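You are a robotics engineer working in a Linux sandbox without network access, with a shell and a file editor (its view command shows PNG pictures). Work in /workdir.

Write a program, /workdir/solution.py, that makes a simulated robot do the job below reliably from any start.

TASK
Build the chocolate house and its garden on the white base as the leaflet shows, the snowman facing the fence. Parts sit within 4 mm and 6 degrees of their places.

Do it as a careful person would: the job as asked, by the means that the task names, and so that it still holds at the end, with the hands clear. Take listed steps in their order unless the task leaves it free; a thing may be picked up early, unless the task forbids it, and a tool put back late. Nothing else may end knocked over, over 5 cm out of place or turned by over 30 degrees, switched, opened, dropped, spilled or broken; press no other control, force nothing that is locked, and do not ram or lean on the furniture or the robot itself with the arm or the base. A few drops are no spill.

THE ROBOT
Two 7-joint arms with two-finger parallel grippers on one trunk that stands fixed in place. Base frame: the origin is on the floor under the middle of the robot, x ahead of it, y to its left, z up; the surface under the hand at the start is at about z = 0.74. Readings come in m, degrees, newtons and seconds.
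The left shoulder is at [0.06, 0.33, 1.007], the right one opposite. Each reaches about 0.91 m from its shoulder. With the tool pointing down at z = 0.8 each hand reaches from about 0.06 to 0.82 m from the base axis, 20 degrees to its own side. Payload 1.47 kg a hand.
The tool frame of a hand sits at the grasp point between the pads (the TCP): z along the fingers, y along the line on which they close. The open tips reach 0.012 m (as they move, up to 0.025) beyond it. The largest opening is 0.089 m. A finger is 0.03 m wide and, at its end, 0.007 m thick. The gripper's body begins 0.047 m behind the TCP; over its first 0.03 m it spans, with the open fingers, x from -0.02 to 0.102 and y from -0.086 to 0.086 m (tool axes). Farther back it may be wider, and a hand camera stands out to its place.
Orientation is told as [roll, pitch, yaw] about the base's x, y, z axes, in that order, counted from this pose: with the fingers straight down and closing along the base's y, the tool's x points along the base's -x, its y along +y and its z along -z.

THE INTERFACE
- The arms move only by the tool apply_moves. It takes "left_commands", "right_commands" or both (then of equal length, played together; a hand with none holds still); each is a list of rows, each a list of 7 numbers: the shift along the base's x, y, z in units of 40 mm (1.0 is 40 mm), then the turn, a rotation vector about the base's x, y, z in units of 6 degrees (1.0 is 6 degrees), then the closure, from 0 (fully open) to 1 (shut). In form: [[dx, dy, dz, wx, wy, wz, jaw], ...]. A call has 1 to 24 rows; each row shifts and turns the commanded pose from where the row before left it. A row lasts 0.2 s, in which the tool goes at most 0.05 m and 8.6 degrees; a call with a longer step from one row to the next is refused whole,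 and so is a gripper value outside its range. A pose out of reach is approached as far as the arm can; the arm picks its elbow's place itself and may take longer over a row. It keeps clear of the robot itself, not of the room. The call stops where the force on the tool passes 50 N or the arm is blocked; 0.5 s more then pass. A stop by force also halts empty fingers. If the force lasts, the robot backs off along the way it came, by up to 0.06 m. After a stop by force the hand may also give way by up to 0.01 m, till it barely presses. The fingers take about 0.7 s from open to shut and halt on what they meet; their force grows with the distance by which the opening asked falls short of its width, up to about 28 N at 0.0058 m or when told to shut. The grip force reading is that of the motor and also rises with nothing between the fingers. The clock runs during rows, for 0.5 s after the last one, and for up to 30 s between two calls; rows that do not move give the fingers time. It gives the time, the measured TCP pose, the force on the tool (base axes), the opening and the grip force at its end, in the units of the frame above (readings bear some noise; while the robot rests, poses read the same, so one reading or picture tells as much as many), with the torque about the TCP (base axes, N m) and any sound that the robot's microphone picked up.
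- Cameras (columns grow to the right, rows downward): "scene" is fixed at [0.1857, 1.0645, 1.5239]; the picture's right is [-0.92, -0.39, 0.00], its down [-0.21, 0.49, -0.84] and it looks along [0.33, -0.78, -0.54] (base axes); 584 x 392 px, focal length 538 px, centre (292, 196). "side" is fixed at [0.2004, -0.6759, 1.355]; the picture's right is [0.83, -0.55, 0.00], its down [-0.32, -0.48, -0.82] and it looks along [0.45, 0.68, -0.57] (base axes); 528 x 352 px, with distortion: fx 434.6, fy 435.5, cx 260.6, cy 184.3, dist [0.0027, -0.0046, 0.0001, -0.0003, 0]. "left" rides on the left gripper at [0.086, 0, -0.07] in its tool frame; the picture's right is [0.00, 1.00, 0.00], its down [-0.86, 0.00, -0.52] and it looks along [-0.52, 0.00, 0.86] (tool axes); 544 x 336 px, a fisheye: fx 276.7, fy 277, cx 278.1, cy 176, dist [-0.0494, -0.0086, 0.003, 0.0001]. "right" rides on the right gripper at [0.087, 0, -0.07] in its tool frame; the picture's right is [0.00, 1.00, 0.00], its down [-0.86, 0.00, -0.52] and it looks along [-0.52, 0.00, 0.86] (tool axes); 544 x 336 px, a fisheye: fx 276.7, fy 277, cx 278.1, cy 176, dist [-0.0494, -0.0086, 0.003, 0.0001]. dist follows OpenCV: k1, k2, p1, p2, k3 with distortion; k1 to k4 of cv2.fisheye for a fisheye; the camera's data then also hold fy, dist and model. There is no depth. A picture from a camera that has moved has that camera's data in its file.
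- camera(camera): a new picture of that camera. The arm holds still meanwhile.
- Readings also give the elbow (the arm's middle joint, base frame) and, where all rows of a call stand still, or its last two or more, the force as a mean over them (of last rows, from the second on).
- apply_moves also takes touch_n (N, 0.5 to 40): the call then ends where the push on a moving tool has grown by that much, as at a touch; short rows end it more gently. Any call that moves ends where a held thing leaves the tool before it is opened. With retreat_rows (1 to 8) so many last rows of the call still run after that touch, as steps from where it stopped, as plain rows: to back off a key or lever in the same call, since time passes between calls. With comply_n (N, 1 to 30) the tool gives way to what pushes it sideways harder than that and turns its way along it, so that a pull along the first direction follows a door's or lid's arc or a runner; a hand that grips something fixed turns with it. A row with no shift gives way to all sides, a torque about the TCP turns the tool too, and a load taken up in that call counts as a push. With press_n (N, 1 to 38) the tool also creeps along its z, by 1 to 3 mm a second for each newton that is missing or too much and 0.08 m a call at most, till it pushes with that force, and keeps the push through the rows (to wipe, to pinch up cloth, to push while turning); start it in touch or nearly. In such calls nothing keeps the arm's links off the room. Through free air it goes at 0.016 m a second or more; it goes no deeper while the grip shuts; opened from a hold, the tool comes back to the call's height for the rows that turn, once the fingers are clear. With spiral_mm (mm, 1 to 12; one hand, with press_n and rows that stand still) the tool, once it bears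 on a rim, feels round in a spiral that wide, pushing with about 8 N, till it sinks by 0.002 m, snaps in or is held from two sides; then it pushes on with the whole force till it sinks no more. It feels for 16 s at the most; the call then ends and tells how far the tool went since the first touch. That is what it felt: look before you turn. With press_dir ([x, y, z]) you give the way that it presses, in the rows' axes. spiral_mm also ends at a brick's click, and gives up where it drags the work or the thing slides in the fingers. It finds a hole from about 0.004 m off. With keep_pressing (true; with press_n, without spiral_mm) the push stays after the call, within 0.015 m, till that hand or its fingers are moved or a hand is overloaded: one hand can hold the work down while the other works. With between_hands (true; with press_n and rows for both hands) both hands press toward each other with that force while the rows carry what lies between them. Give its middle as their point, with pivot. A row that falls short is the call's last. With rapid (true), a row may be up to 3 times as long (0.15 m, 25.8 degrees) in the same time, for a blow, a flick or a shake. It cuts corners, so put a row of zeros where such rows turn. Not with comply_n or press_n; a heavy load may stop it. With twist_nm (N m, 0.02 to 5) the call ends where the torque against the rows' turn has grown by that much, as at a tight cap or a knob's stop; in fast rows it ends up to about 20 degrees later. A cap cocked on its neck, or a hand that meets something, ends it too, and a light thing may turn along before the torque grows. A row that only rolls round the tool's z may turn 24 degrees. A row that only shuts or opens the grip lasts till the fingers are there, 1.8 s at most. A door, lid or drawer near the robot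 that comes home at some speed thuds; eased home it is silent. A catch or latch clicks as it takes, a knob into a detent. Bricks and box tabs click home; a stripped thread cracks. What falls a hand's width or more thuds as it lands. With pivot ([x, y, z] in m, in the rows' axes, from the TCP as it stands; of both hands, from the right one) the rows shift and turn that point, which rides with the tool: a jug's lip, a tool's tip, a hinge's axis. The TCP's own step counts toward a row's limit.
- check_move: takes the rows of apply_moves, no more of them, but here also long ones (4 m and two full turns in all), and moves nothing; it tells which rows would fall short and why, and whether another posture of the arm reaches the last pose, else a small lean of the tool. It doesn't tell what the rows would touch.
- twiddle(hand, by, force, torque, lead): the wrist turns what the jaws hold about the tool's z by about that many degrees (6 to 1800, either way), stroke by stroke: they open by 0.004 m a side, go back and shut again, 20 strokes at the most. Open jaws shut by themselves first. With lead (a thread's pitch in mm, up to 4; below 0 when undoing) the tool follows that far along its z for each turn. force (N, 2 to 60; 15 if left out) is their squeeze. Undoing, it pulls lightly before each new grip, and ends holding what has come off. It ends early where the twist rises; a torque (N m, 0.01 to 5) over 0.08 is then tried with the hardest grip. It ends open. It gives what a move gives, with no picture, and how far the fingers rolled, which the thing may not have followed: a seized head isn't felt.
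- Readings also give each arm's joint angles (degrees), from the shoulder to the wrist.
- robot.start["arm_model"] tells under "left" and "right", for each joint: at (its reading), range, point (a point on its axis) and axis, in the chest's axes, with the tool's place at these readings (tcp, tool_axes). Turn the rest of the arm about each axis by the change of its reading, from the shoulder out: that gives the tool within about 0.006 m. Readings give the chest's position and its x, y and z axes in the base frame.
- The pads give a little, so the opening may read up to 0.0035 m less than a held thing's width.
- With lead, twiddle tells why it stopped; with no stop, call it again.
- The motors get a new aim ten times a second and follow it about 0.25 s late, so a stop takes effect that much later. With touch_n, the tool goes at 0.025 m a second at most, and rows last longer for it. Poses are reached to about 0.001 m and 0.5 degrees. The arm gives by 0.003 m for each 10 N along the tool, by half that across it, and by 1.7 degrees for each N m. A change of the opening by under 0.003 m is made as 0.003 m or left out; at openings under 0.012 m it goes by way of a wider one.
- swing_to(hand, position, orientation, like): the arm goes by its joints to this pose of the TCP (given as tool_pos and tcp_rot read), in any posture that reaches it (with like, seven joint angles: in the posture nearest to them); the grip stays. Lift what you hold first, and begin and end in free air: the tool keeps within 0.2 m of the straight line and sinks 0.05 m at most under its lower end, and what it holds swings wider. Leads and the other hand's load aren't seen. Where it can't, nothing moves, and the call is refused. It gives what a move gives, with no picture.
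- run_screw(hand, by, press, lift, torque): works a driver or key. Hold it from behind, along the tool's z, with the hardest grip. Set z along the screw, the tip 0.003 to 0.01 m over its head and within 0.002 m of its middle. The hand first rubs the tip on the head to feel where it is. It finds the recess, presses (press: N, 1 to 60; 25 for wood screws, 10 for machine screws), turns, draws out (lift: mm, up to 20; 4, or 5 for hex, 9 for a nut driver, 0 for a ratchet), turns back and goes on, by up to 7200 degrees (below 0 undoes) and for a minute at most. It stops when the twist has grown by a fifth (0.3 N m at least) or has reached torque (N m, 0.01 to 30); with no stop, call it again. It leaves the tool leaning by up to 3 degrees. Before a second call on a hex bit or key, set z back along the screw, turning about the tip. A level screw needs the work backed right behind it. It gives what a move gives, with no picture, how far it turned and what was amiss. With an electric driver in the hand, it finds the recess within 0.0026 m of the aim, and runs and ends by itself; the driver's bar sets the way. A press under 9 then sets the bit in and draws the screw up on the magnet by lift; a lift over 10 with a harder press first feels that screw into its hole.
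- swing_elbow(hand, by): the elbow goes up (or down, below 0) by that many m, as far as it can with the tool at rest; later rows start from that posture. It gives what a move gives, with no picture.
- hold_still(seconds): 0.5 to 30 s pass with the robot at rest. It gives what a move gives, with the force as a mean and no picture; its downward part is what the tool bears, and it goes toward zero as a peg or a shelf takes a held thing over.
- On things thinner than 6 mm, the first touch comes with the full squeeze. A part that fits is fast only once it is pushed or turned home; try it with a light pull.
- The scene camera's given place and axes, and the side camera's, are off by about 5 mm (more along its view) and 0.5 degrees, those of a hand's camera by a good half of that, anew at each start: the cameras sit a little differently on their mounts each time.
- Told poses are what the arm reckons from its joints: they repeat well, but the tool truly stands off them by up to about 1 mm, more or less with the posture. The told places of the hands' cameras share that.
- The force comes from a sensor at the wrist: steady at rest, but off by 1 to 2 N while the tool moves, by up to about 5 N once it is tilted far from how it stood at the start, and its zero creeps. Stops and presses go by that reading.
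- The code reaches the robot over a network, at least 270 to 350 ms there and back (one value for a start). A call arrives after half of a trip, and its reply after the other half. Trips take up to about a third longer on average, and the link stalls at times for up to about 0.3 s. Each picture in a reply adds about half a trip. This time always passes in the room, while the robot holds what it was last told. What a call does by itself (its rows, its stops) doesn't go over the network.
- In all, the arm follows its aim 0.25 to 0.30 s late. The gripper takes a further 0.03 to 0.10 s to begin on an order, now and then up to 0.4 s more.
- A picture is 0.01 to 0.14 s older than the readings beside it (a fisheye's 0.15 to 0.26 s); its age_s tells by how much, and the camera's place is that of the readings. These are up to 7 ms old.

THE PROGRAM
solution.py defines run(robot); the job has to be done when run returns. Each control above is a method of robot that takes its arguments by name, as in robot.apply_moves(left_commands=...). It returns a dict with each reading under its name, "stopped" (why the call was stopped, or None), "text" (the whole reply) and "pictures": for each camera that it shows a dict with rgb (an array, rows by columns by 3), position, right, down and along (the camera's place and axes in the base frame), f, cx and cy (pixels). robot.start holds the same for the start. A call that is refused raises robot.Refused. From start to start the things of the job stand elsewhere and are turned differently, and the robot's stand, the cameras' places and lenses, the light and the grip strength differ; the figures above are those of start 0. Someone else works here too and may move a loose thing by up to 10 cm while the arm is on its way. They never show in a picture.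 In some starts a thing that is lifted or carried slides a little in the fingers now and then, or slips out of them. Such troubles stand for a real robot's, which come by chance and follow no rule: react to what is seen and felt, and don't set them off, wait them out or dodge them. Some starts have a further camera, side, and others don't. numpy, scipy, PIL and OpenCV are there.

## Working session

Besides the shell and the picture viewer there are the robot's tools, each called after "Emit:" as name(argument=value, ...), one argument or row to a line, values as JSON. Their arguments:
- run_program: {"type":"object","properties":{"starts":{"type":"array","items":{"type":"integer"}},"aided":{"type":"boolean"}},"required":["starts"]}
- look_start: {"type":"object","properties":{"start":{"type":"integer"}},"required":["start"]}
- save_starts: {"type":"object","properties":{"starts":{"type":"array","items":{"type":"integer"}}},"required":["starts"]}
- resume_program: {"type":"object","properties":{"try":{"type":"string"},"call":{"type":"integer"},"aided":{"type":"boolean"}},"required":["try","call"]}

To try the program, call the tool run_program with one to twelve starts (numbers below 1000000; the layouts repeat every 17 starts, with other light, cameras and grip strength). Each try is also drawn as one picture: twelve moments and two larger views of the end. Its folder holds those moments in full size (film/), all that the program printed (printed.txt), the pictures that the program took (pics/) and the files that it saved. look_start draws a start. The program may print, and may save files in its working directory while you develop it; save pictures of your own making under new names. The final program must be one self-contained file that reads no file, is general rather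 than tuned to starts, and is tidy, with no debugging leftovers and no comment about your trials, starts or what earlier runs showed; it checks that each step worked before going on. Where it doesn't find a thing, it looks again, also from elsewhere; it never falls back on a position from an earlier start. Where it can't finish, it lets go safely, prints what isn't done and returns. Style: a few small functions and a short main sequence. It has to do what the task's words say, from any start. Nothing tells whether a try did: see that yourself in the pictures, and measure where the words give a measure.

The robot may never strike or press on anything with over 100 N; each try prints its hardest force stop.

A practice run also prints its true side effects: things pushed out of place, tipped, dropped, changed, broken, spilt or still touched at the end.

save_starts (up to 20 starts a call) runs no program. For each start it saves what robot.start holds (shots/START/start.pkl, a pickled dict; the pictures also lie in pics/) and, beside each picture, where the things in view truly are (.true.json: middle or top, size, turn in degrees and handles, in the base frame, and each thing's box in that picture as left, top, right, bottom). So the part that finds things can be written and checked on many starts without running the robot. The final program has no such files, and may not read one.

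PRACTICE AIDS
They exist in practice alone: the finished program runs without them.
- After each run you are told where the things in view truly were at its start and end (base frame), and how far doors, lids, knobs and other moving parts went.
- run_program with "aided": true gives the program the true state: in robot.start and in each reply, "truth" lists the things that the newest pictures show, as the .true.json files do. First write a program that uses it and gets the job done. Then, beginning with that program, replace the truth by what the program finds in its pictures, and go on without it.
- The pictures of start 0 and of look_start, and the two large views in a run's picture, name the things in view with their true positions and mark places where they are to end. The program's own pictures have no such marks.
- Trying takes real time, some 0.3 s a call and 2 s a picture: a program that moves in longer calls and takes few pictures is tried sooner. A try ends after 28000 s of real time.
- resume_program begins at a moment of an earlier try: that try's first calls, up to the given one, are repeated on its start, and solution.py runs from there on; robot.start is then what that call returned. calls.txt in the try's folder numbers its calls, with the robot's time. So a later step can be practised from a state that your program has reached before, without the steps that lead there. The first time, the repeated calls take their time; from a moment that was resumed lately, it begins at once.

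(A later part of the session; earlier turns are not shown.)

```bash
cd /workdir; cat src/e_parts.py src/f_scene.py
```

```text
# ---------------------------------------------------------------- the parts, their seats and how they are held

HALF_FINGER = 15.5


class Hold:
    """A way to hold a part: the fingertips' place on it, the hand's yaw and lean, and the width between the pads."""

    def __init__(self, place, yaw, lean, width, frame=np.eye(4), effort=0.0):
        self.pose = frame @ tool_pose(place, yaw, lean) @ shift(0, 0, -fingertip(width))
        self.width, self.effort = width, effort + 0.6 * abs(sine(lean))
        self.opening, self.release = (min(width + room, FULL_OPENING) for room in (14, 7))


class Kind:
    """A kind of part.

    fallen: further holds, for a part that is not upright. tilts: how such a part may be laid on the table.
    turns: the turns about its own z axis that leave it the same. face: finds which way it faces.
    soft: it must not be squeezed. depth: how deep it goes into its seat.
    slant: how far it comes in sideways for each mm down. slide: how far it is slid home along its x axis.
    slots: where on the boards it may wait to be taken anew."""

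    def __init__(self, name, shape, seats, holds, fallen=(), tilts=(turn("x", 90),), turns=(0, 180), face=None,
                 soft=False, depth=SOCKET, slant=0.0, slide=0.0, slots=()):
        self.name, self.shape, self.seats, self.holds, self.face = name, shape, seats, holds, face
        self.fallen = [hold for hold in fallen
                       if Thing("hand", hand_shape(hold.width + 4), hold.pose).distance(Thing(name, shape)) > 0]
        self.turns, self.slots, self.tilts = [turn("z", angle) for angle in turns], slots, tilts
        self.soft, self.depth, self.slant, self.slide = soft, depth, np.r_[0, slant, 1], slide


class Part(Thing):
    def __init__(self, kind, pose, carrier=None):
        super().__init__(kind.name, kind.shape, pose, carrier)
        self.kind, self.seat, self.origin, self.setbacks = kind, None, None, collections.Counter()

    @property
    def holds(self):
        return self.kind.holds + ([] if self.upright else self.kind.fallen)


def around(height, width, reach=15, leans=(0, 12, -12, 24, -24), **options):
    """Holds with the fingertips reaching so far beyond a point on the part's axis."""
    return [Hold((-reach * sine(lean), 0, height - reach * sine(90 + lean)), 0, lean, width, **options) for lean in leans]


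def down_to(height, width, leans, yaws=(0,), reach=0):
    """Holds with the fingertips' lowest corners at that height."""
    return [Hold(carry(turn("z", yaw), np.array([-reach * sine(lean), 0, height + HALF_FINGER * abs(sine(lean))])),
                 yaw, lean, width) for yaw in yaws for lean in leans]


def pinches(*pairs, reach=2.5):
    """Holds on a part that lies on its side, between two points (x, z, x, z) of its outline.

    A leaning hand takes it with the fingertips' corners, which reach so far beyond those points."""
    holds = []
    for first, second in np.reshape(pairs, (-1, 2, 2)):
        x, z = (first + second) / 2
        frame = shift(x, 0, z) @ turn("y", -bearing(second - first)) @ turn("x", -90)
        for yaw, lean in itertools.product((90, 270), (0, 20, -20, 34, -34, 44, -44, 52, -52)):
            along = np.sign(lean) * (6 * sine(90 + 2 * lean) - HALF_FINGER * sine(90 + lean))
            place = carry(turn("z", yaw), np.array([along, 0, HALF_FINGER * abs(sine(lean)) - reach]))
            holds.append(Hold(place, yaw, lean, norm(second - first), frame, 1.5))
    return holds


def sockets(*places, yaw=0):
    return [shift(x, y, -SOCKET) @ turn("z", yaw) for x, y in places]


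ANY_TURN = range(0, 360, 15)
RIDGE = shift(0, 22, 100 - SOCKET)
GABLE_SEATS, STICK_SEATS = sockets((0, 68.5), (0, -24.5)), sockets((-26, -74), (26, -74))
FENCE_SEATS = sockets((-80, -74), (80, -74))
LONG_SLOTS = [(RACK, slot) for slot in sockets((0, 84), (0, 42))]
SHORT_SLOTS = LONG_SLOTS + [(BASE, slot) for slot in FENCE_SEATS]

GABLES = Kind("gable", GABLE, GABLE_SEATS, around(80, 7),
              pinches(*[np.multiply(pair, (side, 1, side, 1)) for side in (1, -1)
                        for pair in ((61.1, 62.8, 65.1, 59.8), (50, 0, 61.2, 62.9))]),
              slots=LONG_SLOTS + [(BASE, slot) for slot in GABLE_SEATS])
WALLS = Kind("side wall", WALL, sockets((-46.5, 22), (46.5, 22), yaw=90), around(54, 7, leans=(0, 10, -10)),
             pinches(*[(-40.5, z, 40.5, z) for z in (38, 20)], *[(x, 0, x, 61) for x in (0, -20, 20)]),
             face=face_wall, slots=LONG_SLOTS)
DOORS = Kind("door", DOOR, sockets((0, -34.5)),
             [Hold((0, 4.3 - 15 * sine(90 + lean), 25 - 15 * sine(lean)), -90, lean, 28) for lean in (10, 15, 20)],
             pinches((-14, 36, 14, 36), (-14, 15, 14, 15), (0, 0, 0, 56), (-14, 0, 4, 55.4), (14, 0, -4, 55.4)),
             slant=-0.2, slots=SHORT_SLOTS)
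ROOFS = Kind("roof", ROOF, [RIDGE @ turn("z", yaw) @ turn("y", SLOPE) @ shift(36.3, 0, -3.7) for yaw in (0, 180)],
             down_to(12.7, 24, (0, 12, -12, 24, -24, 36, -36), (0, 180), 16),
             [hold for side in (-90, 90) for yaw in (-90, 90) for hold in
              around(34, 7, 12, (0,), frame=shift(0, 0, 7.2) @ turn("y", side) @ turn("z", yaw), effort=5)],
             tilts=(turn("y", -40), turn("y", 40)), turns=(0,), face=face_roof, slide=5.5)
WAFERS = Kind("wafer", WAFER, [RIDGE @ shift(0, 0, 3.2) @ turn("z", 90)],
              down_to(2.5, 12.05, (0, 7, -7, 14, -14, 28, -28)), tilts=(), face=face_wafer, soft=True)
TREES = Kind("tree", TREE, sockets((-101, 45), (101, 45)), around(64, 7),
             pinches((-19, 42, 19, 42), (-25, 18, 25, 18), (-13.5, 63, 13.5, 63), (-9, 8, 9, 8),
                     *[np.multiply(pair, (side, 1, side, 1)) for side in (1, -1)
                       for pair in ((25, 18, -19, 42), (25, 18, -13.5, 63), (9, 0, -13.5, 63))]), slots=SHORT_SLOTS)
BODIES = Kind("snowman's body", BODY, [shift(97, -25, -9.5)], around(23, 33, 9, (0, 12, -12, 20, -20)),
              [hold for roll in (0, 35, -35) for hold in
               around(0, 33, 7, range(-168, 169, 24), frame=shift(0, 0, 23) @ turn("x", roll), effort=1.5)],
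              tilts=(turn("x", 60),), turns=ANY_TURN, soft=True, depth=9.5)
HEADS = Kind("snowman's head", HEAD, [shift(97, -25, 21.3)], down_to(31, 15, (0, 12, -12, 22, -22), ANY_TURN),
             pinches((-12, 31, 12, 31), (-12, 22, 12, 22), reach=10.5), turns=(0,), face=face_head, soft=True, depth=8)
STICKS = Kind("candy stick", STICK, STICK_SEATS, around(50, 10),
              pinches((-5, 38, 5, 38), (-5, 15, 5, 15), (-5, 52, 5, 52), (0, 0, 0, 60), reach=4),
              turns=ANY_TURN, slots=[(BASE, slot) for slot in STICK_SEATS])
FENCES = Kind("fence", FENCE, FENCE_SEATS, around(24, 7, 8, (0, 10, -10)) + around(35, 7, 8, (0, 10, -10, 20, -20), effort=1),
              pinches((-35, 31, 35, 31), (-35, 15, 35, 15), *[(x, 0, x, 40) for x in (0, -28, 28)]), slots=SHORT_SLOTS)

LEAFLET = [GABLES, WALLS, DOORS, ROOFS, WAFERS, TREES, BODIES, HEADS, STICKS, FENCES]
ON_RACK = [(DOORS, 0, -84), (WALLS, 0, -42), (WALLS, 0, 0), (GABLES, 0, 42), (GABLES, 0, 84)]
ON_TRAY = [(TREES, -47, 77), (TREES, 47, 77), (FENCES, -47, 33), (FENCES, 47, 33), (STICKS, -72, -19), (STICKS, -26, -19)]


# ---------------------------------------------------------------- the table and what is on it

Guess = collections.namedtuple("Guess", "merit share state place views")
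LOOKING_OPENING = 21.0
CLEAR, PRESENT = 0.55, 0.42


class Scene:
    """Both arms, and what is known of the things on the table."""

    def __init__(self, robot):
        self.arms = [Arm(robot, side) for side in ("left", "right")]
        self.table, self.back = 740.0, 650.0
        self.base = Thing("base", BASE, shift(0, 0, self.table + BOARD))
        self.things = [self.base]

    def explore(self):
        """Find the base, calibrate the cameras on it and then find all the rest."""
        self.find(self.base, [arm.look() for arm in self.arms], clear=0.3)
        views = []
        for arm in self.free_arms(self.base.middle):
            self.use(arm)
            arm.opening = LOOKING_OPENING
            if not views:
                self.table = feel_height(arm, self.base) - BOARD
                self.base.pose[2, 3] = self.table + BOARD
            views += calibrate(arm, self.base) + self.survey(arm)
        rack, tray = (Thing(*board, shift(0, 0, self.table + BOARD)) for board in (("rack", RACK), ("tray", TRAY)))
        for board, load in ((rack, ON_RACK), (tray, ON_TRAY)):
            self.things += [board] + [Part(kind, shift(x, y, -SOCKET), board) for kind, x, y in load]
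            self.find(board, views)
        self.things.append(Part(WAFERS, shift(0, -77.3, 0), tray))
        for kind in (ROOFS, ROOFS, BODIES, HEADS):
            self.things.append(Part(kind, shift(0, 0, self.table)))
            self.find(self.things[-1], views)

    def parts(self, kind):
        return [thing for thing in self.things if thing.shape is kind.shape]

    @property
    def boards(self):
        return [thing for thing in self.things if not isinstance(thing, Part)]

    def slots(self, kind):
        return [(board, slot) for shape, slot in kind.slots for board in self.boards if board.shape is shape]

    def group(self, thing):
        """A thing together with the parts that stand on it, if it is the rack or the tray."""
        return [thing] + [part for part in self.things if part.carrier is thing is not self.base]

    def bounds(self):
        """The table, and the space behind the farthest thing, where the leaflet stands."""
        return [Thing("table", BEYOND, shift(0, 0, self.table)),
                Thing("leaflet", BEYOND, shift(self.back + 15, 0, self.table) @ turn("y", -75))]

    def free_arms(self, place):
        return sorted([arm for arm in self.arms if not arm.part], key=lambda arm: norm(arm.chain.shoulder - place))

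    def use(self, arm):
        for other in self.arms:
            if other is not arm:
                other.park()

    def survey(self, arm, further=0.0):
        """Pictures of an arm's half of the table."""
        self.use(arm)
        views = []
        for x, y, yaw, lean in ((480, 280, 180, -12), (610, 130, 180, -10), (590, 330, 0, -35), (510, 60, -25, -25)):
            arm.travel(arm.aloft(tool_pose((x + further, y * arm.sign, TRAVEL_HEIGHT), (yaw + further / 2) * arm.sign, lean)))
            views.append(arm.look())
        return views

    def look_at(self, arm, place, yaws):
        """A close view of a place, with the camera on about one of these sides."""
        above = np.r_[place[:2], self.table + 155]
        inward = unit((arm.chain.shoulder - above) * (1, 1, 0))
        options = np.array(list(itertools.product(yaws, (0, -30, 30, -80, 80), (0, -20, 15), (0, 40, 80, 130), (0, 50))))
        poses = np.array([tool_pose(above + back * inward + (0, 0, up), yaw + off, lean) for yaw, off, lean, back, up in options])
        sight = inv(poses @ arm.mount) @ np.r_[place[:2], min(place[2], above[2] - 80), 1]
        across, down = np.degrees(np.arctan2(sight[:, :2].T, sight[:, 2]))
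        costs = abs(options) @ (0, 1 / 40, 1 / 40, 1 / 80, 1 / 50) + (across / 35) ** 4 + ((down + 10) / 15) ** 4
        costs += 3 * arm.chain.solve(poses)[1] ** 4
        self.use(arm)
        arm.travel(next((pose for pose in poses[np.argsort(costs)[:60]]
                         if crowding([pose], arm.opening, self.things + self.bounds()) < 0.1), arm.aloft(poses[costs.argmin()])))
        return arm.look()

    def look_round(self, place):
        """Close views of a place from three sides."""
        arm = self.free_arms(place)[0]
        arm.opening = LOOKING_OPENING
        return [self.look_at(arm, place, [bearing(place - arm.chain.shoulder) + yaw]) for yaw in (-60, 60, 180)]

    def find(self, thing, views, fallen=False, clear=CLEAR):
        """Find a thing anywhere on the table. Till it is clear, look closer at the best guess, or from elsewhere."""
        visited, last = [], thing.state
        for attempt in range(9):
            guesses = sorted(self.guesses(thing, views, fallen), key=lambda guess: -guess.merit)
            if guesses and guesses[0].share > clear:
                return self.adopt(thing, guesses[0])
            thing.state = last
            places = [guess.place for guess in guesses if all(norm(guess.place - other) > 50 for other in visited)]
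            if places and attempt % 3 < 2:
                visited.append(places[0])
                views = views[-16:] + self.look_round(places[0])
            else:
                views = [view for arm in self.free_arms(thing.middle) for view in self.survey(arm, (0, 40, -50)[attempt // 3])]
        raise Trouble(f"the {thing.name} is nowhere to be seen")

    def leads(self, thing, views, known, fallen):
        """States to start a search from, each with a score: where a thing was, may have dropped in or shows its colours."""
        likely, coloured = [thing.state], []
        if fallen:
            sockets = self.slots(thing.kind) + [(self.base, seat) for seat in thing.kind.seats]
            likely += [thing.origin or thing.state] + [(board, slot, True) for board, slot in sockets]
        for upright in (True, False)[:1 + fallen]:
            thing.state = None, shift(0, 0, self.table + BOARD * (thing in self.boards)), upright
            flips = [np.eye(4)] + [thing.shape.spin(turn("z" if upright else "x", 180))] * (not upright or thing in self.boards)
            coloured += [((None, pose @ flip, upright), score) for pose, score in
                         likely_poses(thing, self.group(thing), views, known, self.table) for flip in flips]
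        least = max(0.08, 0.5 * max(score for _, score in coloured))
        return [(state, 0.3) for state in likely] + [lead for lead in coloured if lead[1] > least]

    def guesses(self, thing, views, fallen):
        """Where a thing may be, by fitting its outline. It must rest on something, and not lie within another part."""
        traced = self.group(thing)
        known = [other for other in self.things if other not in traced and other.carrier is not thing]
        for thing.state, score in self.leads(thing, views, known, fallen):
            best = sorted(views, key=lambda view: -len(view.outline(traced[-1], self.things)[0])
                          / norm(view.camera[:3, 3] - thing.middle) ** 2)[:3]
            share = fit(thing, best, self.things, thing.spans(12), traced)
            rooms = {other: thing.distance(other) for other in known + self.bounds()[:1]}
            if share > 0.2 and min(rooms.values()) < 6 and all(rooms[other] > -5 for other in rooms.keys() - self.boards):
                yield Guess(score * share ** 2, share, thing.state, thing.middle, best)

    def adopt(self, thing, guess):
        thing.state = guess.state
        self.settle(thing)
        if isinstance(thing, Part) and thing.kind.face:
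            thing.kind.face(thing, guess.views, self.things)
        self.back = max(self.back, carry(thing.pose, thing.shape.points)[:, 0].max())

    def settle(self, thing):
        """Level the model of a fallen thing where it is nearly level, and let it down onto the table or a board."""
        if thing.upright:
            return
        if thing.shape.axis:
            _, first, second = np.roll(thing.pose[2, :3], -"xyz".index(thing.shape.axis))
            thing.pose = thing.pose @ thing.shape.spin(turn(thing.shape.axis, bearing((second, -first))))
        up = thing.pose[2, :3]
        level = unit(up * (abs(up) > sine(4)))
        thing.pose = thing.pose @ thing.shape.spin(twist(np.r_[0, 0, 0, np.degrees(np.cross(level, up))]))
        thing.upright = level[2] > 0.9999
        room = min(thing.distance(other) for other in self.boards + self.bounds()[:1])
        if abs(room) < 3 and not thing.upright:
            thing.pose = shift(0, 0, -room) @ thing.pose

    def find_again(self, thing):
        """Find a thing that has been moved, or has fallen. If it stood on a board, that may have been moved."""
        views = self.look_round(thing.middle)
        if thing.carrier:
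            with contextlib.suppress(Trouble):
                self.find(thing.carrier, views)
                return self.measure(thing, self.look_round(thing.middle), 2)
            thing.put_on(None)
        self.find(thing, views, fallen=isinstance(thing, Part))

    def measure(self, thing, views, doubt):
        """Fit a thing, and the board under it, to close views."""
        root = thing.carrier or thing
        before = root.state, thing.state
        fit(root, views, self.things, root.spans(doubt), self.group(root))
        share = fit(root, views, self.things, root.spans(1).clip((1, 1, 1, 0, 0, 0)), self.group(root))
        if thing is not root:
            share = fit(thing, views, self.things, thing.spans(1) * (1, 1, 1, 2, 2, 2))
        if share < PRESENT:
            root.state, thing.state = before
            raise Lost(thing)
        self.settle(thing)
```

```bash
cd /workdir; cat src/g_plan.py src/h_job.py
```

```text
# ---------------------------------------------------------------- choosing a hand and a hold

Move = collections.namedtuple("Move", "cost part arm hold start_turn carrier seat final")
NO_MOVE = Move(np.inf, *[None] * 7)


def crowding(tools, opening, obstacles):
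    """A cost for the hand coming near things at these poses; infinite if it would run into one."""
    hands = [Thing("hand", hand_shape(opening), tool) for tool in tools]
    cost = 0.0
    for thing in obstacles:
        if thing.shape is BEYOND or norm(thing.middle[:2] - tools[0][:2, 3]) < 300:
            room = min(hand.distance(thing) for hand in hands)
            if room < -0.5:
                return np.inf
            cost += max(0.0, 1 - room / 10) ** 2 + 3 * max(0.0, 0.8 - room)
    return cost


def efforts(arm, tools, possible):
    """How hard it is for an arm to work at each of an array of tool poses, and to rise from there."""
    costs = np.full(possible.shape, np.inf)
    if possible.any():
        strain = np.maximum(*[arm.chain.solve(shift(0, 0, rise) @ tools[possible])[1] for rise in (0, 60)])
        costs[possible] = np.where(strain < 0.95, 2 * strain ** 2 + 1.5 * (1 + tools[possible][:, 2, 2]), np.inf)
    return costs


class Stand:
    """A pose at which a part is taken or set down, and the cost of working there by each arm, hold and turn."""

    def __init__(self, scene, part, carrier, local, toll=0.0, final=False):
        self.carrier, self.local, self.toll, self.final, self.checked = carrier, local, toll, final, set()
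        self.obstacles = scene.bounds() + [thing for thing in scene.things if thing is not part]
        self.holds, pose = part.holds, carrier.pose @ local if carrier else local
        self.tools = np.array([pose @ np.array(part.kind.turns) @ hold.pose for hold in self.holds])
        lowest = np.array([(tools[:, 2] @ np.c_[corners, np.ones(len(corners))].T).min(1) for tools, corners in
                           zip(self.tools, [hand_shape(hold.opening).corners for hold in self.holds])])
        possible = (self.tools[..., 2, 2] < -0.35) & (lowest > scene.table - 0.5)
        self.costs = np.array([efforts(arm, self.tools, possible) for arm in scene.arms])
        if final:
            self.costs[:, len(part.kind.holds):] += np.inf if part.kind is HEADS else 0
            self.costs += 0.15 * (1 + self.tools[..., :3, 0] @ unit(scene.base.middle - pose[:3, 3]))

    def confirm(self, arm, hold):
        """Count the crowding at the best turn for an arm and a hold; tell whether that had been done already."""
        spin = self.costs[arm, hold].argmin()
        if (hold, spin) in self.checked:
            return True
        tool, opening = self.tools[hold, spin], self.holds[hold].release if self.final else self.holds[hold].opening
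        way = [tool, tool @ shift(0, 0, -35), shift(0, 0, 60) @ tool]
        self.costs[:, hold, spin] += crowding(way, opening, self.obstacles)
        self.checked.add((hold, spin))
        return False


def first_stand(scene, part):
    """Where a part is now. If it is held, that arm and hold are the only choice."""
    stand = Stand(scene, part, None, part.pose)
    for number, arm in enumerate(scene.arms):
        if arm.part is part:
            stand.costs[:] = np.inf
            stand.costs[number, part.holds.index(arm.hold), 0] = 0.01
            stand.checked.add((part.holds.index(arm.hold), 0))
    return stand


def route(scene, part, stands):
    """The first move on the cheapest way from the first stand to the last. Crowding is counted only where it matters."""
    holds = part.holds
    extras = np.array([[[stand.toll + hold.effort + part.setbacks[arm, hold, bool(stand.carrier)] for hold in holds]
                        for arm in scene.arms] for stand in stands])
    while True:
        costs = np.array([stand.costs.min(2) for stand in stands])
        legs = (costs[:, None] + (costs + extras)[None]).reshape(len(stands), len(stands), -1)
        totals, onward = dijkstra(legs.min(2).T, indices=len(stands) - 1, return_predecessors=True)
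        if totals[0] > 40:
            return NO_MOVE
        path = [0]
        while onward[path[-1]] >= 0:
            path.append(onward[path[-1]])
        grips = [(a, b, divmod(legs[a, b].argmin(), len(holds))) for a, b in zip(path, path[1:])]
        if all(stands[end].confirm(*grip) for a, b, grip in grips for end in (a, b)):
            (arm, hold), goal = grips[0][2], stands[path[1]]
            taken, left = (part.kind.turns[stand.costs[arm, hold].argmin()] for stand in (stands[0], goal))
            return Move(totals[0], part, scene.arms[arm], holds[hold], taken, goal.carrier, goal.local @ left, goal.final)


def clear_spots(scene, part):
    """The roomiest patches of the table within easy reach."""
    spots = np.array([(x, y, scene.table) for x in range(340, 661, 40) for y in range(-300, 301, 40)])
    others = np.concatenate([carry(thing.pose, thing.shape.points[::3]) for thing in scene.things if thing is not part])
    room = np.array([min(120, norm(others[:, :2] - spot[:2], axis=1).min()) - 0.1 * norm(spot[:2] - (470, 0))
                     - 1000 * any(board.distance(part.at(shift(*spot))) < 15 for board in scene.boards) for spot in spots])
    return [shift(*spots[index]) for index in spread_out(spots / 4, room, 3, 1)]


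def laid(part, tilt):
    """The pose of a part that lies over the origin, tilted so."""
    return shift(*-carry(tilt, part.shape.middle)[:2], -carry(tilt, part.shape.corners)[:, 2].min()) @ tilt


def rests(scene, part, seat=None):
    """Stands at which a part may wait to be taken anew: free slots, and the table."""
    kind, spots = part.kind, clear_spots(scene, part)
    places = [(board, slot, 2) for board, slot in scene.slots(kind) if slot is not seat]
    places += [(None, spot @ turn("z", yaw), 4 if kind.slots else 2)
               for spot in spots for yaw in range(0, 360 // len(kind.turns), 45)]
    if not part.upright:
        places += [(None, spot @ turn("z", yaw) @ laid(part, tilt), 5)
                   for spot in spots for yaw in range(0, 360, 45) for tilt in kind.tilts]
    return [Stand(scene, part, carrier, local, toll) for carrier, local, toll in places
            if all(part.at(carrier.pose @ local if carrier else local).distance(other) > 1
                   for other in scene.things if other not in (part, carrier))]


def vacant(scene, kind):
    return [seat for seat in kind.seats if not any(part.seat is seat for part in scene.parts(kind))]


def ends(scene, part, seat):
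    return [first_stand(scene, part), Stand(scene, part, scene.base, seat, final=True)]


def plan(scene, part, seat):
    """The next move for a part: straight to its seat, or to a rest on the way there."""
    start, goal = ends(scene, part, seat)
    move = route(scene, part, [start, goal])
    if move.cost > 4:
        move = route(scene, part, [start, *rests(scene, part, seat), goal])
    if move is NO_MOVE:
        raise Trouble(f"no hand can bring the {part.name} to its place")
    return move


def choose(scene, kind):
    """The vacant seat that is hardest to fill, and the spare part that suits it best."""
    spare = [part for part in scene.parts(kind) if part.seat is None]
    options = [min(((route(scene, part, ends(scene, part, seat)).cost, part, seat) for part in spare),
                   key=lambda option: option[0]) for seat in vacant(scene, kind)]
    return max(options, key=lambda option: option[0])[1:]


# ---------------------------------------------------------------- taking a part

def grasp(move):
    return move.part.pose @ move.start_turn @ move.hold.pose


def approach(scene, move):
    """Bring the hand before a part and measure it from two sides; tell whether it lies as the move assumes."""
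    arm, part, planned = move.arm, move.part, move.part.pose

    def as_planned(views):
        faced = not part.kind.face or part.kind.face(part, views, scene.things) or not move.final
        return faced and move.hold in part.holds and norm(gap(planned, part.pose)) < 15

    sides = bearing(-planned[:3, 1]) + np.array([-30, 30]) if part.kind is HEADS else bearing(grasp(move)[:3, 0]) + np.array([-90, 90])
    arm.opening = move.hold.opening
    aside = scene.look_at(arm, part.middle, sides)
    scene.measure(part, [aside], 12 if part.upright else 3)
    if not as_planned([aside]):
        return False
    arm.travel(grasp(move) @ shift(0, 0, -45))
    ahead = arm.look()
    if part.upright:
        scene.measure(part, [ahead], 4)
    scene.measure(part, [ahead, aside], 2)
    return as_planned([ahead, aside])


def pick(scene, move):
    """Take a part and lift it clear."""
    arm, part, hold, tool = move.arm, move.part, move.hold, grasp(move)
    if arm.line(tool, stride=10, touch_n=7):
        arm.line(arm.pose @ shift(0, 0, -1.2))
    reached = norm(gap(arm.pose, tool)) < 3.5
    if reached:
        arm.grip(hold.width - min(0.6, 0.5 * sum(part.setbacks.values())) if part.kind.soft else 0)
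    if not (reached and (arm.grips(hold.width) or part.kind.soft)):
        arm.draw_back(hold.opening)
        raise Trouble(f"the {part.name} wasn't caught")
    arm.look()
    arm.part, arm.hold, part.origin = part, hold, part.state
    part.carrier = Thing("pads", None, np.eye(4), arm)
    part.local = twist(untwist(inv(arm.pose) @ tool) * (1, 0, 1, 0, 1, 0)) @ inv(hold.pose)
    arm.line(shift(0, 0, 14) @ arm.pose, stride=5)
    arm.line(shift(0, 0, 100) @ arm.pose)
    check_hold(scene, arm, arm.look())


def check_hold(scene, arm, view):
    """See that the part is still in the hand, and how it lies there."""
    part = arm.part
    if part.upright and part.kind in (BODIES, HEADS, ROOFS):
        others = [other for other in scene.things if other is not part]
        part.pose = max([part.at(part.pose @ shift(0, 0, -slid)) for slid in (0, 11)],
                        key=lambda guess: fit(guess, [view], others, (0, 0, 7, 0, 0, 0))).pose
    spans = (0, 0.5, 0, 0.2, 0, 0.2) if part.upright else (3, 1, 3, 3, 8, 3)
    share = fit(part.carrier, [view], scene.things, spans, [part])
    if part.kind.soft:
        held = face_wafer(part, [view], scene.things) if part.kind is WAFERS else share > PRESENT
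    else:
        held = abs(arm.width - arm.hold.width) < 3 or arm.grips(arm.hold.width)
    if not held:
        raise Lost(arm.release())


# ---------------------------------------------------------------- setting it in its place

HOVER = 32.0


def seat_pose(move):
    return move.carrier.pose @ move.seat if move.carrier else move.seat


def seat_axes(move):
    """The axes along which a part is aimed and lowered."""
    return seat_pose(move)[:3, :3] if move.carrier else np.eye(3)


def tool_for(move, place):
    """Where the tool must be for the held part to stand so far off its seat."""
    return shift(*seat_axes(move) @ place) @ seat_pose(move) @ inv(move.part.pose) @ move.arm.pose


def offset(move):
    """How far the part is shifted and turned off its seat."""
    return (gap(seat_pose(move), move.part.pose).reshape(2, 3) @ seat_axes(move)).ravel()


def sight(scene, move, doubt):
    """Look at the held part and the base together."""
    view = move.arm.look()
    check_hold(scene, move.arm, view)
    if move.carrier:
        scene.measure(move.carrier, [view], doubt)


def aim(scene, move, place):
    """Bring the held part exactly to a place over its seat."""
    for _ in range(3):
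        sight(scene, move, 4)
        error = offset(move) - np.r_[place, 0, 0, 0]
        move.arm.nudge(tool_for(move, place))
        if norm(error[:2]) < 1.5 and norm(error[3:]) < 1.2:
            return


def lower(scene, move, feel_round):
    """Lower the held part till it bears, feeling round for the opening if asked; tell whether it went in."""
    arm, part, kind, down = move.arm, move.part, move.part.kind, -seat_axes(move)[:, 2]
    arm.line(shift(*down * (offset(move)[2] + 1)) @ arm.pose, stride=1.5, touch_n=4 if kind.soft else 7)
    if kind in (BODIES, HEADS):
        check_hold(scene, arm, arm.look())
    if offset(move)[2] > kind.depth + 1.5:
        part.pose = shift(*down * (offset(move)[2] - kind.depth)) @ part.pose
    if feel_round and offset(move)[2] > kind.depth - 2.5:
        arm.play([np.zeros(6)] * 2, press_n=10, spiral_mm=3, press_dir=down.tolist())
    return offset(move)[2] < kind.depth - 2.5 or not move.carrier


def set_in(scene, move):
    """Put the held part into its seat; where it bears too soon, try again a little to the side.

    A part that has slid in the fingers bears too soon as well: a touch on the rim, well aside, tells by how much."""
    arm, kind = move.arm, move.part.kind
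    slide = kind.slide * move.final
    for attempt, (x, y) in enumerate([(0, 0), (0, 2.5), (0, 0), (0.7, 0.3), (-0.7, -0.3), (0, -2.5), (0, 0.7), (0, -0.7)]):
        aim(scene, move, (x, y, HOVER) if not slide else (-slide, 0, HOVER))
        if lower(scene, move, attempt > 2 and abs(y) < 1 and not kind.soft and not slide):
            if slide:
                height = offset(move)[2] + 0.7
                arm.line(tool_for(move, (-slide, 0, height)), tool_for(move, (-0.5, 0, height)), stride=1, touch_n=5)
            return
        arm.line(shift(*seat_axes(move)[:, 2] * (HOVER - offset(move)[2])) @ arm.pose, stride=5)
    raise Trouble(f"the {kind.name} would not go in")


def place(scene, move):
    """Carry the held part to its seat, set it in, let go and see that it stays."""
    arm, part, kind = move.arm, move.part, move.part.kind
    rise = scene.base.pose[:3, :3] @ kind.slant * max(25, scene.table + 95 - seat_pose(move)[2, 3])
    over = (-kind.slide * move.final, 0, HOVER)
    scene.use(arm)
    arm.travel(shift(*rise) @ tool_for(move, over))
    sight(scene, move, 12)
    arm.line(shift(*rise) @ tool_for(move, over), tool_for(move, over), stride=10, touch_n=7)
    set_in(scene, move)
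    arm.release()
    part.state = move.carrier, move.seat, bool(move.carrier) or move.seat[2, 2] > 0.99
    view = arm.look()
    if move.carrier:
        fit(move.carrier, [view], scene.things, move.carrier.spans(3))
    if fit(part, [view], scene.things, part.spans(3)) < PRESENT:
        raise Lost(part)
    scene.settle(part)


def note_seat(scene, part):
    """Note in which seat a part has been let go, if in any; tell whether it has."""
    telling = part.shape.telling | (part.kind is HEADS)
    for seat, spin in itertools.product(vacant(scene, part.kind), part.kind.turns):
        error = untwist(inv(scene.base.pose @ seat @ spin) @ part.pose)
        if norm(error[:3]) < 3.5 and norm(error[3:] * telling) < 5 and all(arm.part is not part for arm in scene.arms):
            part.put_on(scene.base)
            part.seat = seat
    return part.seat is not None


# ---------------------------------------------------------------- the job

def build(scene, kind):
    """Fill a vacant seat with a part of this kind. Tell whether that went smoothly."""
    part, seat = choose(scene, kind)
    for _ in range(24):
        if note_seat(scene, part):
            return not part.setbacks
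        move = plan(scene, part, seat)
        attempt = move.arm, move.hold, bool(move.carrier)
        try:
            if move.arm.part:
                place(scene, move)
            elif approach(scene, move):
                pick(scene, move)
        except Lost as lost:
            part.setbacks[attempt] += 0.3
            scene.find_again(lost.thing)
        except Trouble:
            part.setbacks[attempt] += 5 if move.arm.part else 1
    raise Trouble(f"the {part.name} would not go into its place")


def inspect(scene):
    """Look at the work from three sides, and find whatever has left its seat."""
    views = scene.look_round(scene.base.middle)
    fit(scene.base, views, scene.things, scene.base.spans(12))
    for part in [thing for thing in scene.things if isinstance(thing, Part) and thing.seat is not None]:
        others = [other for other in scene.things if other is not part]
        shown = sum(len(view.outline(part, others)[0]) for view in views)
        if shown > 40 and fit(part.at(part.pose), views, others, part.spans(2)) < 0.0:
            part.seat = None
            scene.find_again(part)
            note_seat(scene, part)


def unbuilt(scene):
    return [kind for kind in LEAFLET for _ in vacant(scene, kind)]


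def withdraw(scene):
    """Set down whatever is still held, and take both hands away."""
    for arm in sorted(scene.arms, key=lambda arm: arm.pose[2, 3]):
        for rest in rests(scene, arm.part) if arm.part else []:
            move = route(scene, arm.part, [first_stand(scene, arm.part), rest]) if arm.part else NO_MOVE
            with contextlib.suppress(Trouble):
                if move.arm:
                    place(scene, move)
        with contextlib.suppress(Trouble):
            arm.park()


def run(robot):
    scene = Scene(robot)
    try:
        scene.explore()
        for _ in range(30):
            if unbuilt(scene) and not (build(scene, unbuilt(scene)[0]) and unbuilt(scene)):
                inspect(scene)
    except Trouble as trouble:
        print(f"Stopped: {trouble}.")
    withdraw(scene)
    if unbuilt(scene):
        print("Not in place:", ", ".join(kind.name for kind in unbuilt(scene)))
```

```bash
cd /workdir; for f in build.sh py ed.py hook.py drop.py x_quick.py limit.py tools.py t_fall.py t_lie2.py; do echo "#### $f"; cat dev/$f; done; ls runs; nproc; free -g
```

```text
#### build.sh
#!/bin/bash
# usage: build.sh [extra files]
cd /workdir; cat src/*.py "$@" > solution.py; cat src/*.py > dev/core.py; python3 -m py_compile solution.py && wc -l solution.py
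#### py
#!/bin/bash
PYTHONPATH=$PYTHONPATH:/workdir/dev exec python3 "$@"
#### ed.py
def sub(f,a,b,n=1):
    f='/workdir/src/'+f+'.py' if '/' not in f else f
    s=open(f).read(); assert s.count(a)>=1,(f,a); open(f,'w').write(s.replace(a,b) if n==0 else s.replace(a,b,n))
def between(f,a,b,new):
    f='/workdir/src/'+f+'.py' if '/' not in f else f
    s=open(f).read(); i=s.index(a); j=s.index(b,i) if b else len(s); open(f,'w').write(s[:i]+new+s[j:])
#### hook.py


# ======== dev hook
import pickle as _pk, time as _time, traceback as _tb
np.set_printoptions(precision=2, suppress=True, linewidth=200)
NOTES=[]; LOG=[]; STATES={}; _views=[]; _t0=_time.time(); _CLOCK=[0]; _ROB=[None]
_SH={id(v):k for k,v in list(globals().items()) if isinstance(v,Shape)}
_KN={id(v):k for k,v in list(globals().items()) if isinstance(v,Kind)}
def _th(t): return (t.name,_SH.get(id(t.shape)),None if t.pose is None else t.pose.copy())
_logf=open('log.txt','w')
def dbg(*a): print('%.0f'%_CLOCK[0],*a,file=_logf,flush=True)
class _Rob:
    def __init__(s,r): s._r=r; s.start=r.start; s.Refused=r.Refused; s.last=r.start; s.n=0; s.npic=0
    def __getattr__(s,n):
        f=getattr(s._r,n)
        def g(**k):
            try: r=f(**k)
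            except s.Refused as e: dbg('   refused',n,str(e)[:200]); raise
            s.n+=1
            if n=='camera': s.pic=r; s.npic+=1
            elif 'time_s' in r:
                s.last=r; _CLOCK[0]=r['time_s']
                ex=[l for l in r['text'].split('\n') if l and not l.startswith(('left_','right_','chest','time_s','left joints','right joints','truth','stops so far'))]
                if ex: dbg('   call',s.n,n,{a:b for a,b in k.items() if 'commands' not in a and a!='press_dir'},' | '.join(ex).replace('the force on the tool changed by as much as was asked; the commanded pose now lies on the row\'s line, as far along as the tool got','TOUCH')[:300])
            return r
        return g
_look=Arm.look
def _look2(self,*a,**k):
    v=_look(self,*a,**k); r=self.robot.pic; p=r['pictures'][self.side]
    v.idx=len(_views); v.truth=r.get('truth'); v.call=self.robot.n
    _views.append(dict(png=cv2.imencode('.png',p['rgb'])[1],pic={k:x for k,x in p.items() if k!='rgb'},camera=v.camera.copy(),tool=v.hand.pose.copy(),width=self.width,side=self.side,truth=v.truth,call=v.call,t=_CLOCK[0]))
    return v
Arm.look=_look2
_fit=fit
def fit(thing,views,others,spans,traced=None,**k):
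    things=traced or [thing]; p0=thing.pose; before=[_th(t) for t in things]; sh=_fit(thing,views,others,spans,traced,**k)
    LOG.append(dict(before=before,after=[_th(t) for t in things],views=[v.idx for v in views],others=[_th(t) for t in others if t not in things],spans=spans,frame=p0,share=sh))
    dbg('   fit#%d'%(len(LOG)-1),thing.name,len(things),'v',[v.idx for v in views],'share %.2f'%sh,untwist(inv(p0)@thing.pose))
    return sh
_TN={'gable':'gable wall','side wall':'side wall','door':'door slab','tree':'fir tree','fence':'fence panel','roof':'roof slab','candy stick':'candy stick',"snowman's body":'snowman body','wafer':'wafer roll','base':'snow base'}
def _tr(part,truth):
    ts=[t for t in truth or [] if t['name']==_TN.get(part.name)]
    if not ts: return None
    t=min(ts,key=lambda t:norm(np.array(t['centre'])*1e3-part.middle))
    return '%s tilt %s/%.0f dyaw %.1f'%(((np.array(t['centre'])*1e3-part.middle)@part.pose[:3,:3]).round(1),t['tilt'],np.degrees(np.arccos(part.pose[2,2].clip(-1,1))),(t['yaw']-bearing(part.pose[:3,0])+90)%180-90)
def _wrap(owner,name,after,before=None):
    f=owner[name] if isinstance(owner,dict) else getattr(owner,name)
    def g(*a,**k):
        t0=_time.process_time()
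        if before: before(*a)
        try: r=f(*a,**k)
        except Trouble as e:
            if not getattr(e,'told',0): e.told=1; dbg('TROUBLE in',name,e); NOTES.append('<%d %s: %s>'%(_CLOCK[0],name,str(e).replace('is not where it was','lost')[4:]))
            raise
        if after: after(r,_time.process_time()-t0,*a)
        return r
    if isinstance(owner,dict): owner[name]=g
    else: setattr(owner,name,g)
def _state(sc):
    return dict(origins=[(None if not getattr(t,'origin',None) else (sc.things.index(t.origin[0]) if t.origin[0] else None,)+tuple(t.origin[1:])) for t in sc.things],table=sc.table,back=sc.back,mounts=[(a.mount,a.told_mount,a.opening) for a in sc.arms],
      things=[(t.name,_KN[id(t.kind)] if isinstance(t,Part) else None,_SH[id(t.shape)],t.local if t.carrier in sc.things else t.pose,sc.things.index(t.carrier) if t.carrier in sc.things else None,t.upright,
               next((i for i,s in enumerate(t.kind.seats) if s is t.seat),None) if isinstance(t,Part) else None) for t in sc.things])
def _restore(sc,st):
    G=globals(); sc.table,sc.back=st['table'],st['back']; sc.things=[]
    for a,(m,t,o) in zip(sc.arms,st['mounts']): a.mount,a.told_mount,a.opening=m,t,o
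    for n,k,sh,loc,c,up,seat in st['things']:
        t=Part(G[k],loc) if k else Thing(n,G[sh],loc); t.upright=up; sc.things.append(t)
        if seat is not None: t.seat=t.kind.seats[seat]
    for t,row in zip(sc.things,st['things']): t.carrier=None if row[4] is None else sc.things[row[4]]
    sc.base=sc.things[0]
def _save(sc,label): STATES[_ROB[0].n]=(label,_state(sc))
_G=globals(); _tries=[0]
_wrap(_G,'build',lambda r,dt,sc,k:dbg('DONE',k.name),lambda sc,k:(_save(sc,k.name),dbg('BUILD',k.name,'after call',_ROB[0].n)))
_wrap(_G,'plan',lambda m,dt,sc,p,s:dbg('plan',p.name,m.arm.side,'cost %.2f hold %d'%(m.cost,p.holds.index(m.hold)),'final' if m.final else 'rest '+('slot' if m.carrier else 'table' if m.seat[2,2]>.99 else 'lying'),'held' if m.arm.part else '','%.1fs'%dt))
_wrap(_G,'approach',lambda r,dt,sc,m:dbg('approach',r,'truth',_tr(m.part,_views[-1]['truth'])))
_wrap(_G,'pick',None)
_wrap(Arm,'grips',lambda r,dt,a,w:dbg('  grips',r,'%.1f mm %.1f N'%(a.width,_ROB[0].last[a.side+'_grip_force'])))
_wrap(_G,'check_hold',lambda r,dt,sc,a,v:dbg('  truth-held',_tr(a.part,v.truth),'w %.1f sq %.1f'%(a.width,_ROB[0].last[a.side+'_grip_force'])))
_wrap(_G,'aim',lambda r,dt,sc,m,p:dbg('aimed',offset(m)))
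def _low(r,dt,sc,m,f): _tries[0]+=1; dbg('lowered',r,offset(m),np.array(_ROB[0].last[m.arm.side+'_wrist_force']))
_wrap(_G,'lower',_low)
def _set(r,dt,sc,m): NOTES.append('%s%s%s%d'%('' if m.final else '*' if m.carrier else '^' if m.seat[2,2]>.99 else '_',m.part.name[-4:],m.arm.side[0].upper(),_tries[0])); dbg('set',offset(m))
_wrap(_G,'set_in',_set,lambda *a:_tries.__setitem__(0,0))
_wrap(_G,'place',lambda r,dt,sc,m:dbg('placed',offset(m),'truth',_tr(m.part,_views[-1]['truth'])))
_wrap(_G,'feel_height',lambda r,dt,*a:dbg('felt %.2f'%r))
_wrap(_G,'calibrate',lambda r,dt,a,b:dbg('calibrated',a.side,untwist(inv(a.told_mount)@a.mount),untwist(b.pose)))
_wrap(Scene,'find',lambda r,dt,sc,t,v,*a:dbg('found',t.name,untwist(t.pose),'upright' if t.upright else 'FALLEN','%.1fs'%dt,'truth',_tr(t,sum([x['truth'] or [] for x in _views[-3:]],[]))),lambda sc,t,v,*a:(dbg('find',t.name,'views',[x.idx for x in v]),LOG.append(dict(find=sc.things.index(t),state=_state(sc),views=[x.idx for x in v],share=0,after=[],before=[],others=[]))))
_wrap(Scene,'look_round',None,lambda sc,p:(dbg('look round',p),NOTES.append('o')))
_wrap(_G,'inspect',None,lambda sc:dbg('INSPECT'))
_run=run
def run(robot):
    R=_ROB[0]=_Rob(robot)
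    try: (globals().get('experiment') or _run)(R)
    except Exception: print(_tb.format_exc()[-600:])
    print(' '.join(NOTES)); print('calls',R.n,'pics',R.npic,'sim %.0f real %.0f cpu %.0f'%(_CLOCK[0],_time.time()-_t0,_time.process_time()))
    _pk.dump(dict(views=_views,fits=LOG,states=STATES),open('rec.pkl','wb'))
#### drop.py


# ======== forced drops
_RNG=[None]; _PEND=[None]
_place0=place
def place(scene,move):
    if _PEND[0] is None: return _place0(scene,move)
    phase,_PEND[0]=_PEND[0],None; arm=move.arm; u=_RNG[0].uniform(); scene.use(arm)
    over=tool_for(move,(0,0,HOVER)); top=arm.aloft(over)
    if phase=='lift': arm.line(shift(0,0,u*100-40)@arm.pose)
    elif phase=='swing':
        way=arm.chain.forward(np.linspace(*arm.chain.solve([arm.aloft(arm.pose),top])[0],11))[0]; arm.travel(arm.aloft(way[int(u*10.99)]))
    else: arm.travel(shift(0,0,20+u*(top[2,3]-over[2,3]-20))@over)
    dbg('DROP',move.part.name,phase,move.part.middle); NOTES.append('\n  DROP-'+move.part.name[-4:]+'-'+phase)
    arm.grip(move.hold.opening); arm.robot.hold_still(seconds=1.0)
    raise Lost(arm.release())
def _seed(R): _RNG[0]=np.random.default_rng(int(abs(R.start['left_tool_pos'][0]*1e4+R.start['right_tool_pos'][1]*1e7))+SEED)
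def _try(sc,kind,phase,budget=520):
    _PEND[0]=phase; _END[0]=_CLOCK[0]+budget
    try: build(sc,kind); NOTES.append('OK'); return True
    except Trouble as e:
        NOTES.append('FAIL'); dbg('FAIL',e); _END[0]=1e9; withdraw(sc); return False
_END=[1e9]; _plan0=plan
def plan(*a):
    if _CLOCK[0]>_END[0]: raise Trouble('    out of time')
    return _plan0(*a)
#### x_quick.py
SEED=1
def experiment(R):
    _seed(R); sc=Scene(R); sc.explore()
    pool=[GABLES,WALLS,DOORS,TREES,BODIES,STICKS,FENCES,ROOFS,WAFERS]
    kinds=[pool[i] for i in sorted(_RNG[0].choice(7,3,replace=False))]
    for k in kinds:
        ok=_try(sc,k,_RNG[0].choice(['swing','swing','descent']),400)
        if ok and k is BODIES: _try(sc,HEADS,'swing',400)
#### limit.py


_p=plan
def plan(*a):
    if _CLOCK[0]>1700: raise Trouble('out of time')
    return _p(*a)
#### tools.py
import sys; sys.path.insert(0,'/workdir/dev')
from core import *
import pickle, glob, json, time
np.set_printoptions(precision=2, suppress=True, linewidth=170)
def load(run,n): return pickle.load(open(glob.glob(f'/workdir/runs/{run}*/{n}.pkl')[0],'rb'))
MOUNT0=shift(86.4,0,-70.1)@turn('y',-31.1)@turn('z',90)
CORR0={'left':twist([0.67,1.7,1.47,-.05,.04,-.01]),'right':twist([2.8,4.4,-5.1,-.16,-.28,-.22])}
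def toolof(r,side):
    T=shift(*1000*np.array(r[side+'_tool_pos'])); T[:3,:3]=Rotation.from_euler('xyz',r[side+'_tcp_rot'],degrees=True).as_matrix(); return T@DOWN
def oldview(run,n):
    d=load(run,n); cam=told_camera(d['pic']); tool=cam@inv(MOUNT0)
    if run=='003': side='left' if n[0] in 'bk' else 'right'; d['reply'][side+'_gripper_width']=.089
    else: side=min(('left','right'),key=lambda s:norm(toolof(d['reply'],s)[:3,3]-tool[:3,3]))
    v=View(d['pic'],cam@CORR0[side],Thing('hand',hand_shape(round(d['reply'][side+'_gripper_width']*1000)),tool)); v.d=d; v.side=side
    return v
def draw(v,things,others=(),scale=3,crop=None,pad=12,label=''):
    im=cv2.resize(np.clip(v.rgb[:,:,::-1],0,255).astype(np.uint8),None,fx=scale,fy=scale,interpolation=cv2.INTER_CUBIC); al=[]
    for t in things:
        p,n=v.outline(t,list(others)); uv=(v.pixels(p)+.5)*scale-.5; al.append(uv)
        for u in uv: cv2.circle(im,(int(round(u[0])),int(round(u[1]))),1,(255,255,0),-1)
    if crop:
        al=np.concatenate(al)
        c=(al.min(0)+al.max(0))/2 if len(al) else np.array([272,168])*scale
        im=cv2.getRectSubPix(im,crop,(float(round(c[0])),float(round(c[1]))))
    im=np.ascontiguousarray(im[::-1,::-1]); cv2.putText(im,label,(3,16),0,.55,(0,255,255),2)
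    return im
def mont(ims,cols,out='m1'):
    ims=list(ims)
    while len(ims)%cols: ims.append(ims[0]*0)
    cv2.imwrite(f'/workdir/v/{out}.png',np.vstack([np.hstack(ims[i:i+cols]) for i in range(0,len(ims),cols)]))
import core
class Rec:
    def __init__(s,run):
        s.dir=sorted(glob.glob(f'/workdir/runs/{run}*'),key=len)[0]; d=pickle.load(open(s.dir+'/rec.pkl','rb')); s.V,s.F=d['views'],d['fits']; s.d=d
    def view(s,i):
        r=s.V[i]; v=View(dict(r['pic'],rgb=cv2.imdecode(r['png'],1)),r['camera'],Thing('hand',hand_shape(round(r['width'])),r['tool'])); v.r=r; return v
    def things(s,l): return [Thing(n,getattr(core,k),p) for n,k,p in l if k and p is not None]
    def fit(s,i,when='after'):
        f=s.F[i]; return s.things(f[when]),[s.view(k) for k in f['views']],s.things(f['others']),f['spans'],f['frame']
    def draw(s,i,scale=2,crop=None,when='after',k=-1):
        t,v,o,_,_=s.fit(i,when); return draw(v[k],t,o+t,scale,crop,label=f'#{i} {s.F[i]["share"]:.2f}')
import resource
def rss(): return resource.getrusage(resource.RUSAGE_SELF).ru_maxrss//1024
class _R0:
    def __init__(s,k=0): s.start=pickle.load(open(f'/workdir/shots/{k}/start.pkl','rb'))
def scene_of(st,k=0):
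    sc=Scene(_R0(k)); G=vars(core); sc.table,sc.back=st['table'],st['back']; sc.things=[]
    for a,(m,t,o) in zip(sc.arms,st['mounts']): a.mount,a.told_mount,a.opening=m,t,o
    for n,k,sh,loc,c,up,seat in st['things']:
        t=Part(G[k],loc) if k else Thing(n,G[sh],loc); t.upright=up; sc.things.append(t)
        if seat is not None: t.seat=t.kind.seats[seat]
    for t,row in zip(sc.things,st['things']): t.carrier=None if row[4] is None else sc.things[row[4]]
    for t,o in zip(sc.things,st.get('origins',[])):
        if o: t.origin=(None if o[0] is None else sc.things[o[0]],)+o[1:]
    sc.base=sc.things[0]; return sc
#### t_fall.py
from tools import *
import re
TN={'gable':'gable wall','side wall':'side wall','door':'door slab','tree':'fir tree','fence':'fence panel','roof':'roof slab','candy stick':'candy stick',"snowman's body":'snowman body','wafer':'wafer roll'}
def cases(runs):
    for r in runs:
        R=Rec(r); log=open(R.dir+'/log.txt').read()
        for m in re.finditer(r'DROP (.*) (swing|descent|lift) .*?\n(?:.*\n)*?\d+ find (.*) views \[(.*)\]',log):
            idx=list(map(int,m[4].split(','))); f=next(f for f in R.F if 'find' in f and f['views']==idx)
            sc=scene_of(f['state']); part=sc.things[f['find']]; cand=[]
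            for v in R.V[idx[0]:idx[0]+14]:
                for t in v['truth'] or []:
                    c=np.array(t['centre'])*1e3
                    if t['name']==TN.get(part.name) and all(norm(c-o.middle)>6 for o in sc.parts(part.kind) if o is not part): cand.append(t)
            yield r[4:].replace('start','')+part.name[-4:],R,sc,part,idx,(cand[0] if cand else None)
RUNS=['018_start%d'%s for s in (0,1,2,4,5,7,8,9,11)]
if __name__=='__main__':
    ims=[]
    for name,R,sc,part,idx,t in cases(RUNS):
        if not ims: print(t)
        if t is None: print(name,None); continue
        c=np.array(t['centre'])*1e3; print(name,c,t['tilt'],end=' | ')
        vs=[R.view(i) for i in idx]; v=min(vs,key=lambda v:norm(v.pixels(c)-(272,150)))
        u=v.pixels(c); im=cv2.getRectSubPix(v.rgb[:,:,::-1].astype(np.uint8),(190,150),(float(u[0]),float(u[1])))[::-1,::-1].copy()
        cv2.putText(im,name,(3,14),0,.5,(0,255,255),1); ims.append(im)
    mont(ims,6)
#### t_lie2.py
from t_plan import *
rng=np.random.default_rng(2); K=getattr(core,sys.argv[1]); n=0; bad=0; t0=time.time()
for s in range(0,17):
    sc=true_scene(s)
    for kind in LEAFLET:
        if kind is K: break
        for p,seat in zip(sc.parts(kind),kind.seats): p.carrier,p.local,p.seat=sc.base,seat,seat
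    part=sc.parts(K)[0]; seat=K.seats[s%len(K.seats)]; p0=part.pose; part.put_on(None); part.upright=False
    for k in range(int(sys.argv[2])):
        goal=(sc.base.pose@seat)[:3,3]
        while 1:
            u=rng.uniform(); c=p0[:3,3]*u+goal*(1-u)+rng.normal(size=3)*40; c[2]=740
            lay=turn('z',rng.uniform(0,360))@laid(part,K.tilts[0])
            part.pose=shift(*c)@lay
            if abs(carry(inv(sc.base.pose),c)[:2]/(120,80)).max()<1: part.pose=shift(0,0,16)@part.pose
            if all(part.distance(t)>-0.1 for t in sc.things if t is not part) and c[0]<sc.back-30 and c[0]>330: break
        n+=1
        try: plan(sc,part,seat)
        except Trouble:
            bad+=1; st=first_stand(sc,part); a=np.isfinite(st.costs).any((0,2)).sum()
            for h in range(len(part.holds)):
                for arm in (0,1):
                    while np.isfinite(st.costs[arm,h].min()) and not st.confirm(arm,h): pass
            print(s,part.middle.round(),'reach',a,'free',np.flatnonzero(np.isfinite(st.costs).any((0,2))),'near',[(t.name,round(part.distance(t))) for t in sc.things if t is not part and part.distance(t)<20])
print(sys.argv[1],bad,'of',n,'%.1fs each'%((time.time()-t0)/n))
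002_start0
003_start0
004_start0
005_start0
006_start0
007_start0
008_start0
009_start0
010_start0
011_start0
012_start0
012_start1
012_start2
013_start0
013_start1
013_start13
013_start3
013_start4
013_start9
014_start3
014_start4
014_start9
015_start0
015_start3
015_start4
015_start9
016_start0
016_start2
016_start4
016_start6
017_start1
017_start10
017_start11
017_start12
017_start14
017_start15
017_start16
017_start2
017_start5
017_start6
017_start7
017_start8
018_start0
018_start1
018_start11
018_start2
018_start3
018_start4
018_start5
018_start7
018_start8
018_start9
2
               total        used        free      shared  buff/cache   available
Mem:               3           0           3           0           0           3
Swap:              0           0           0
```

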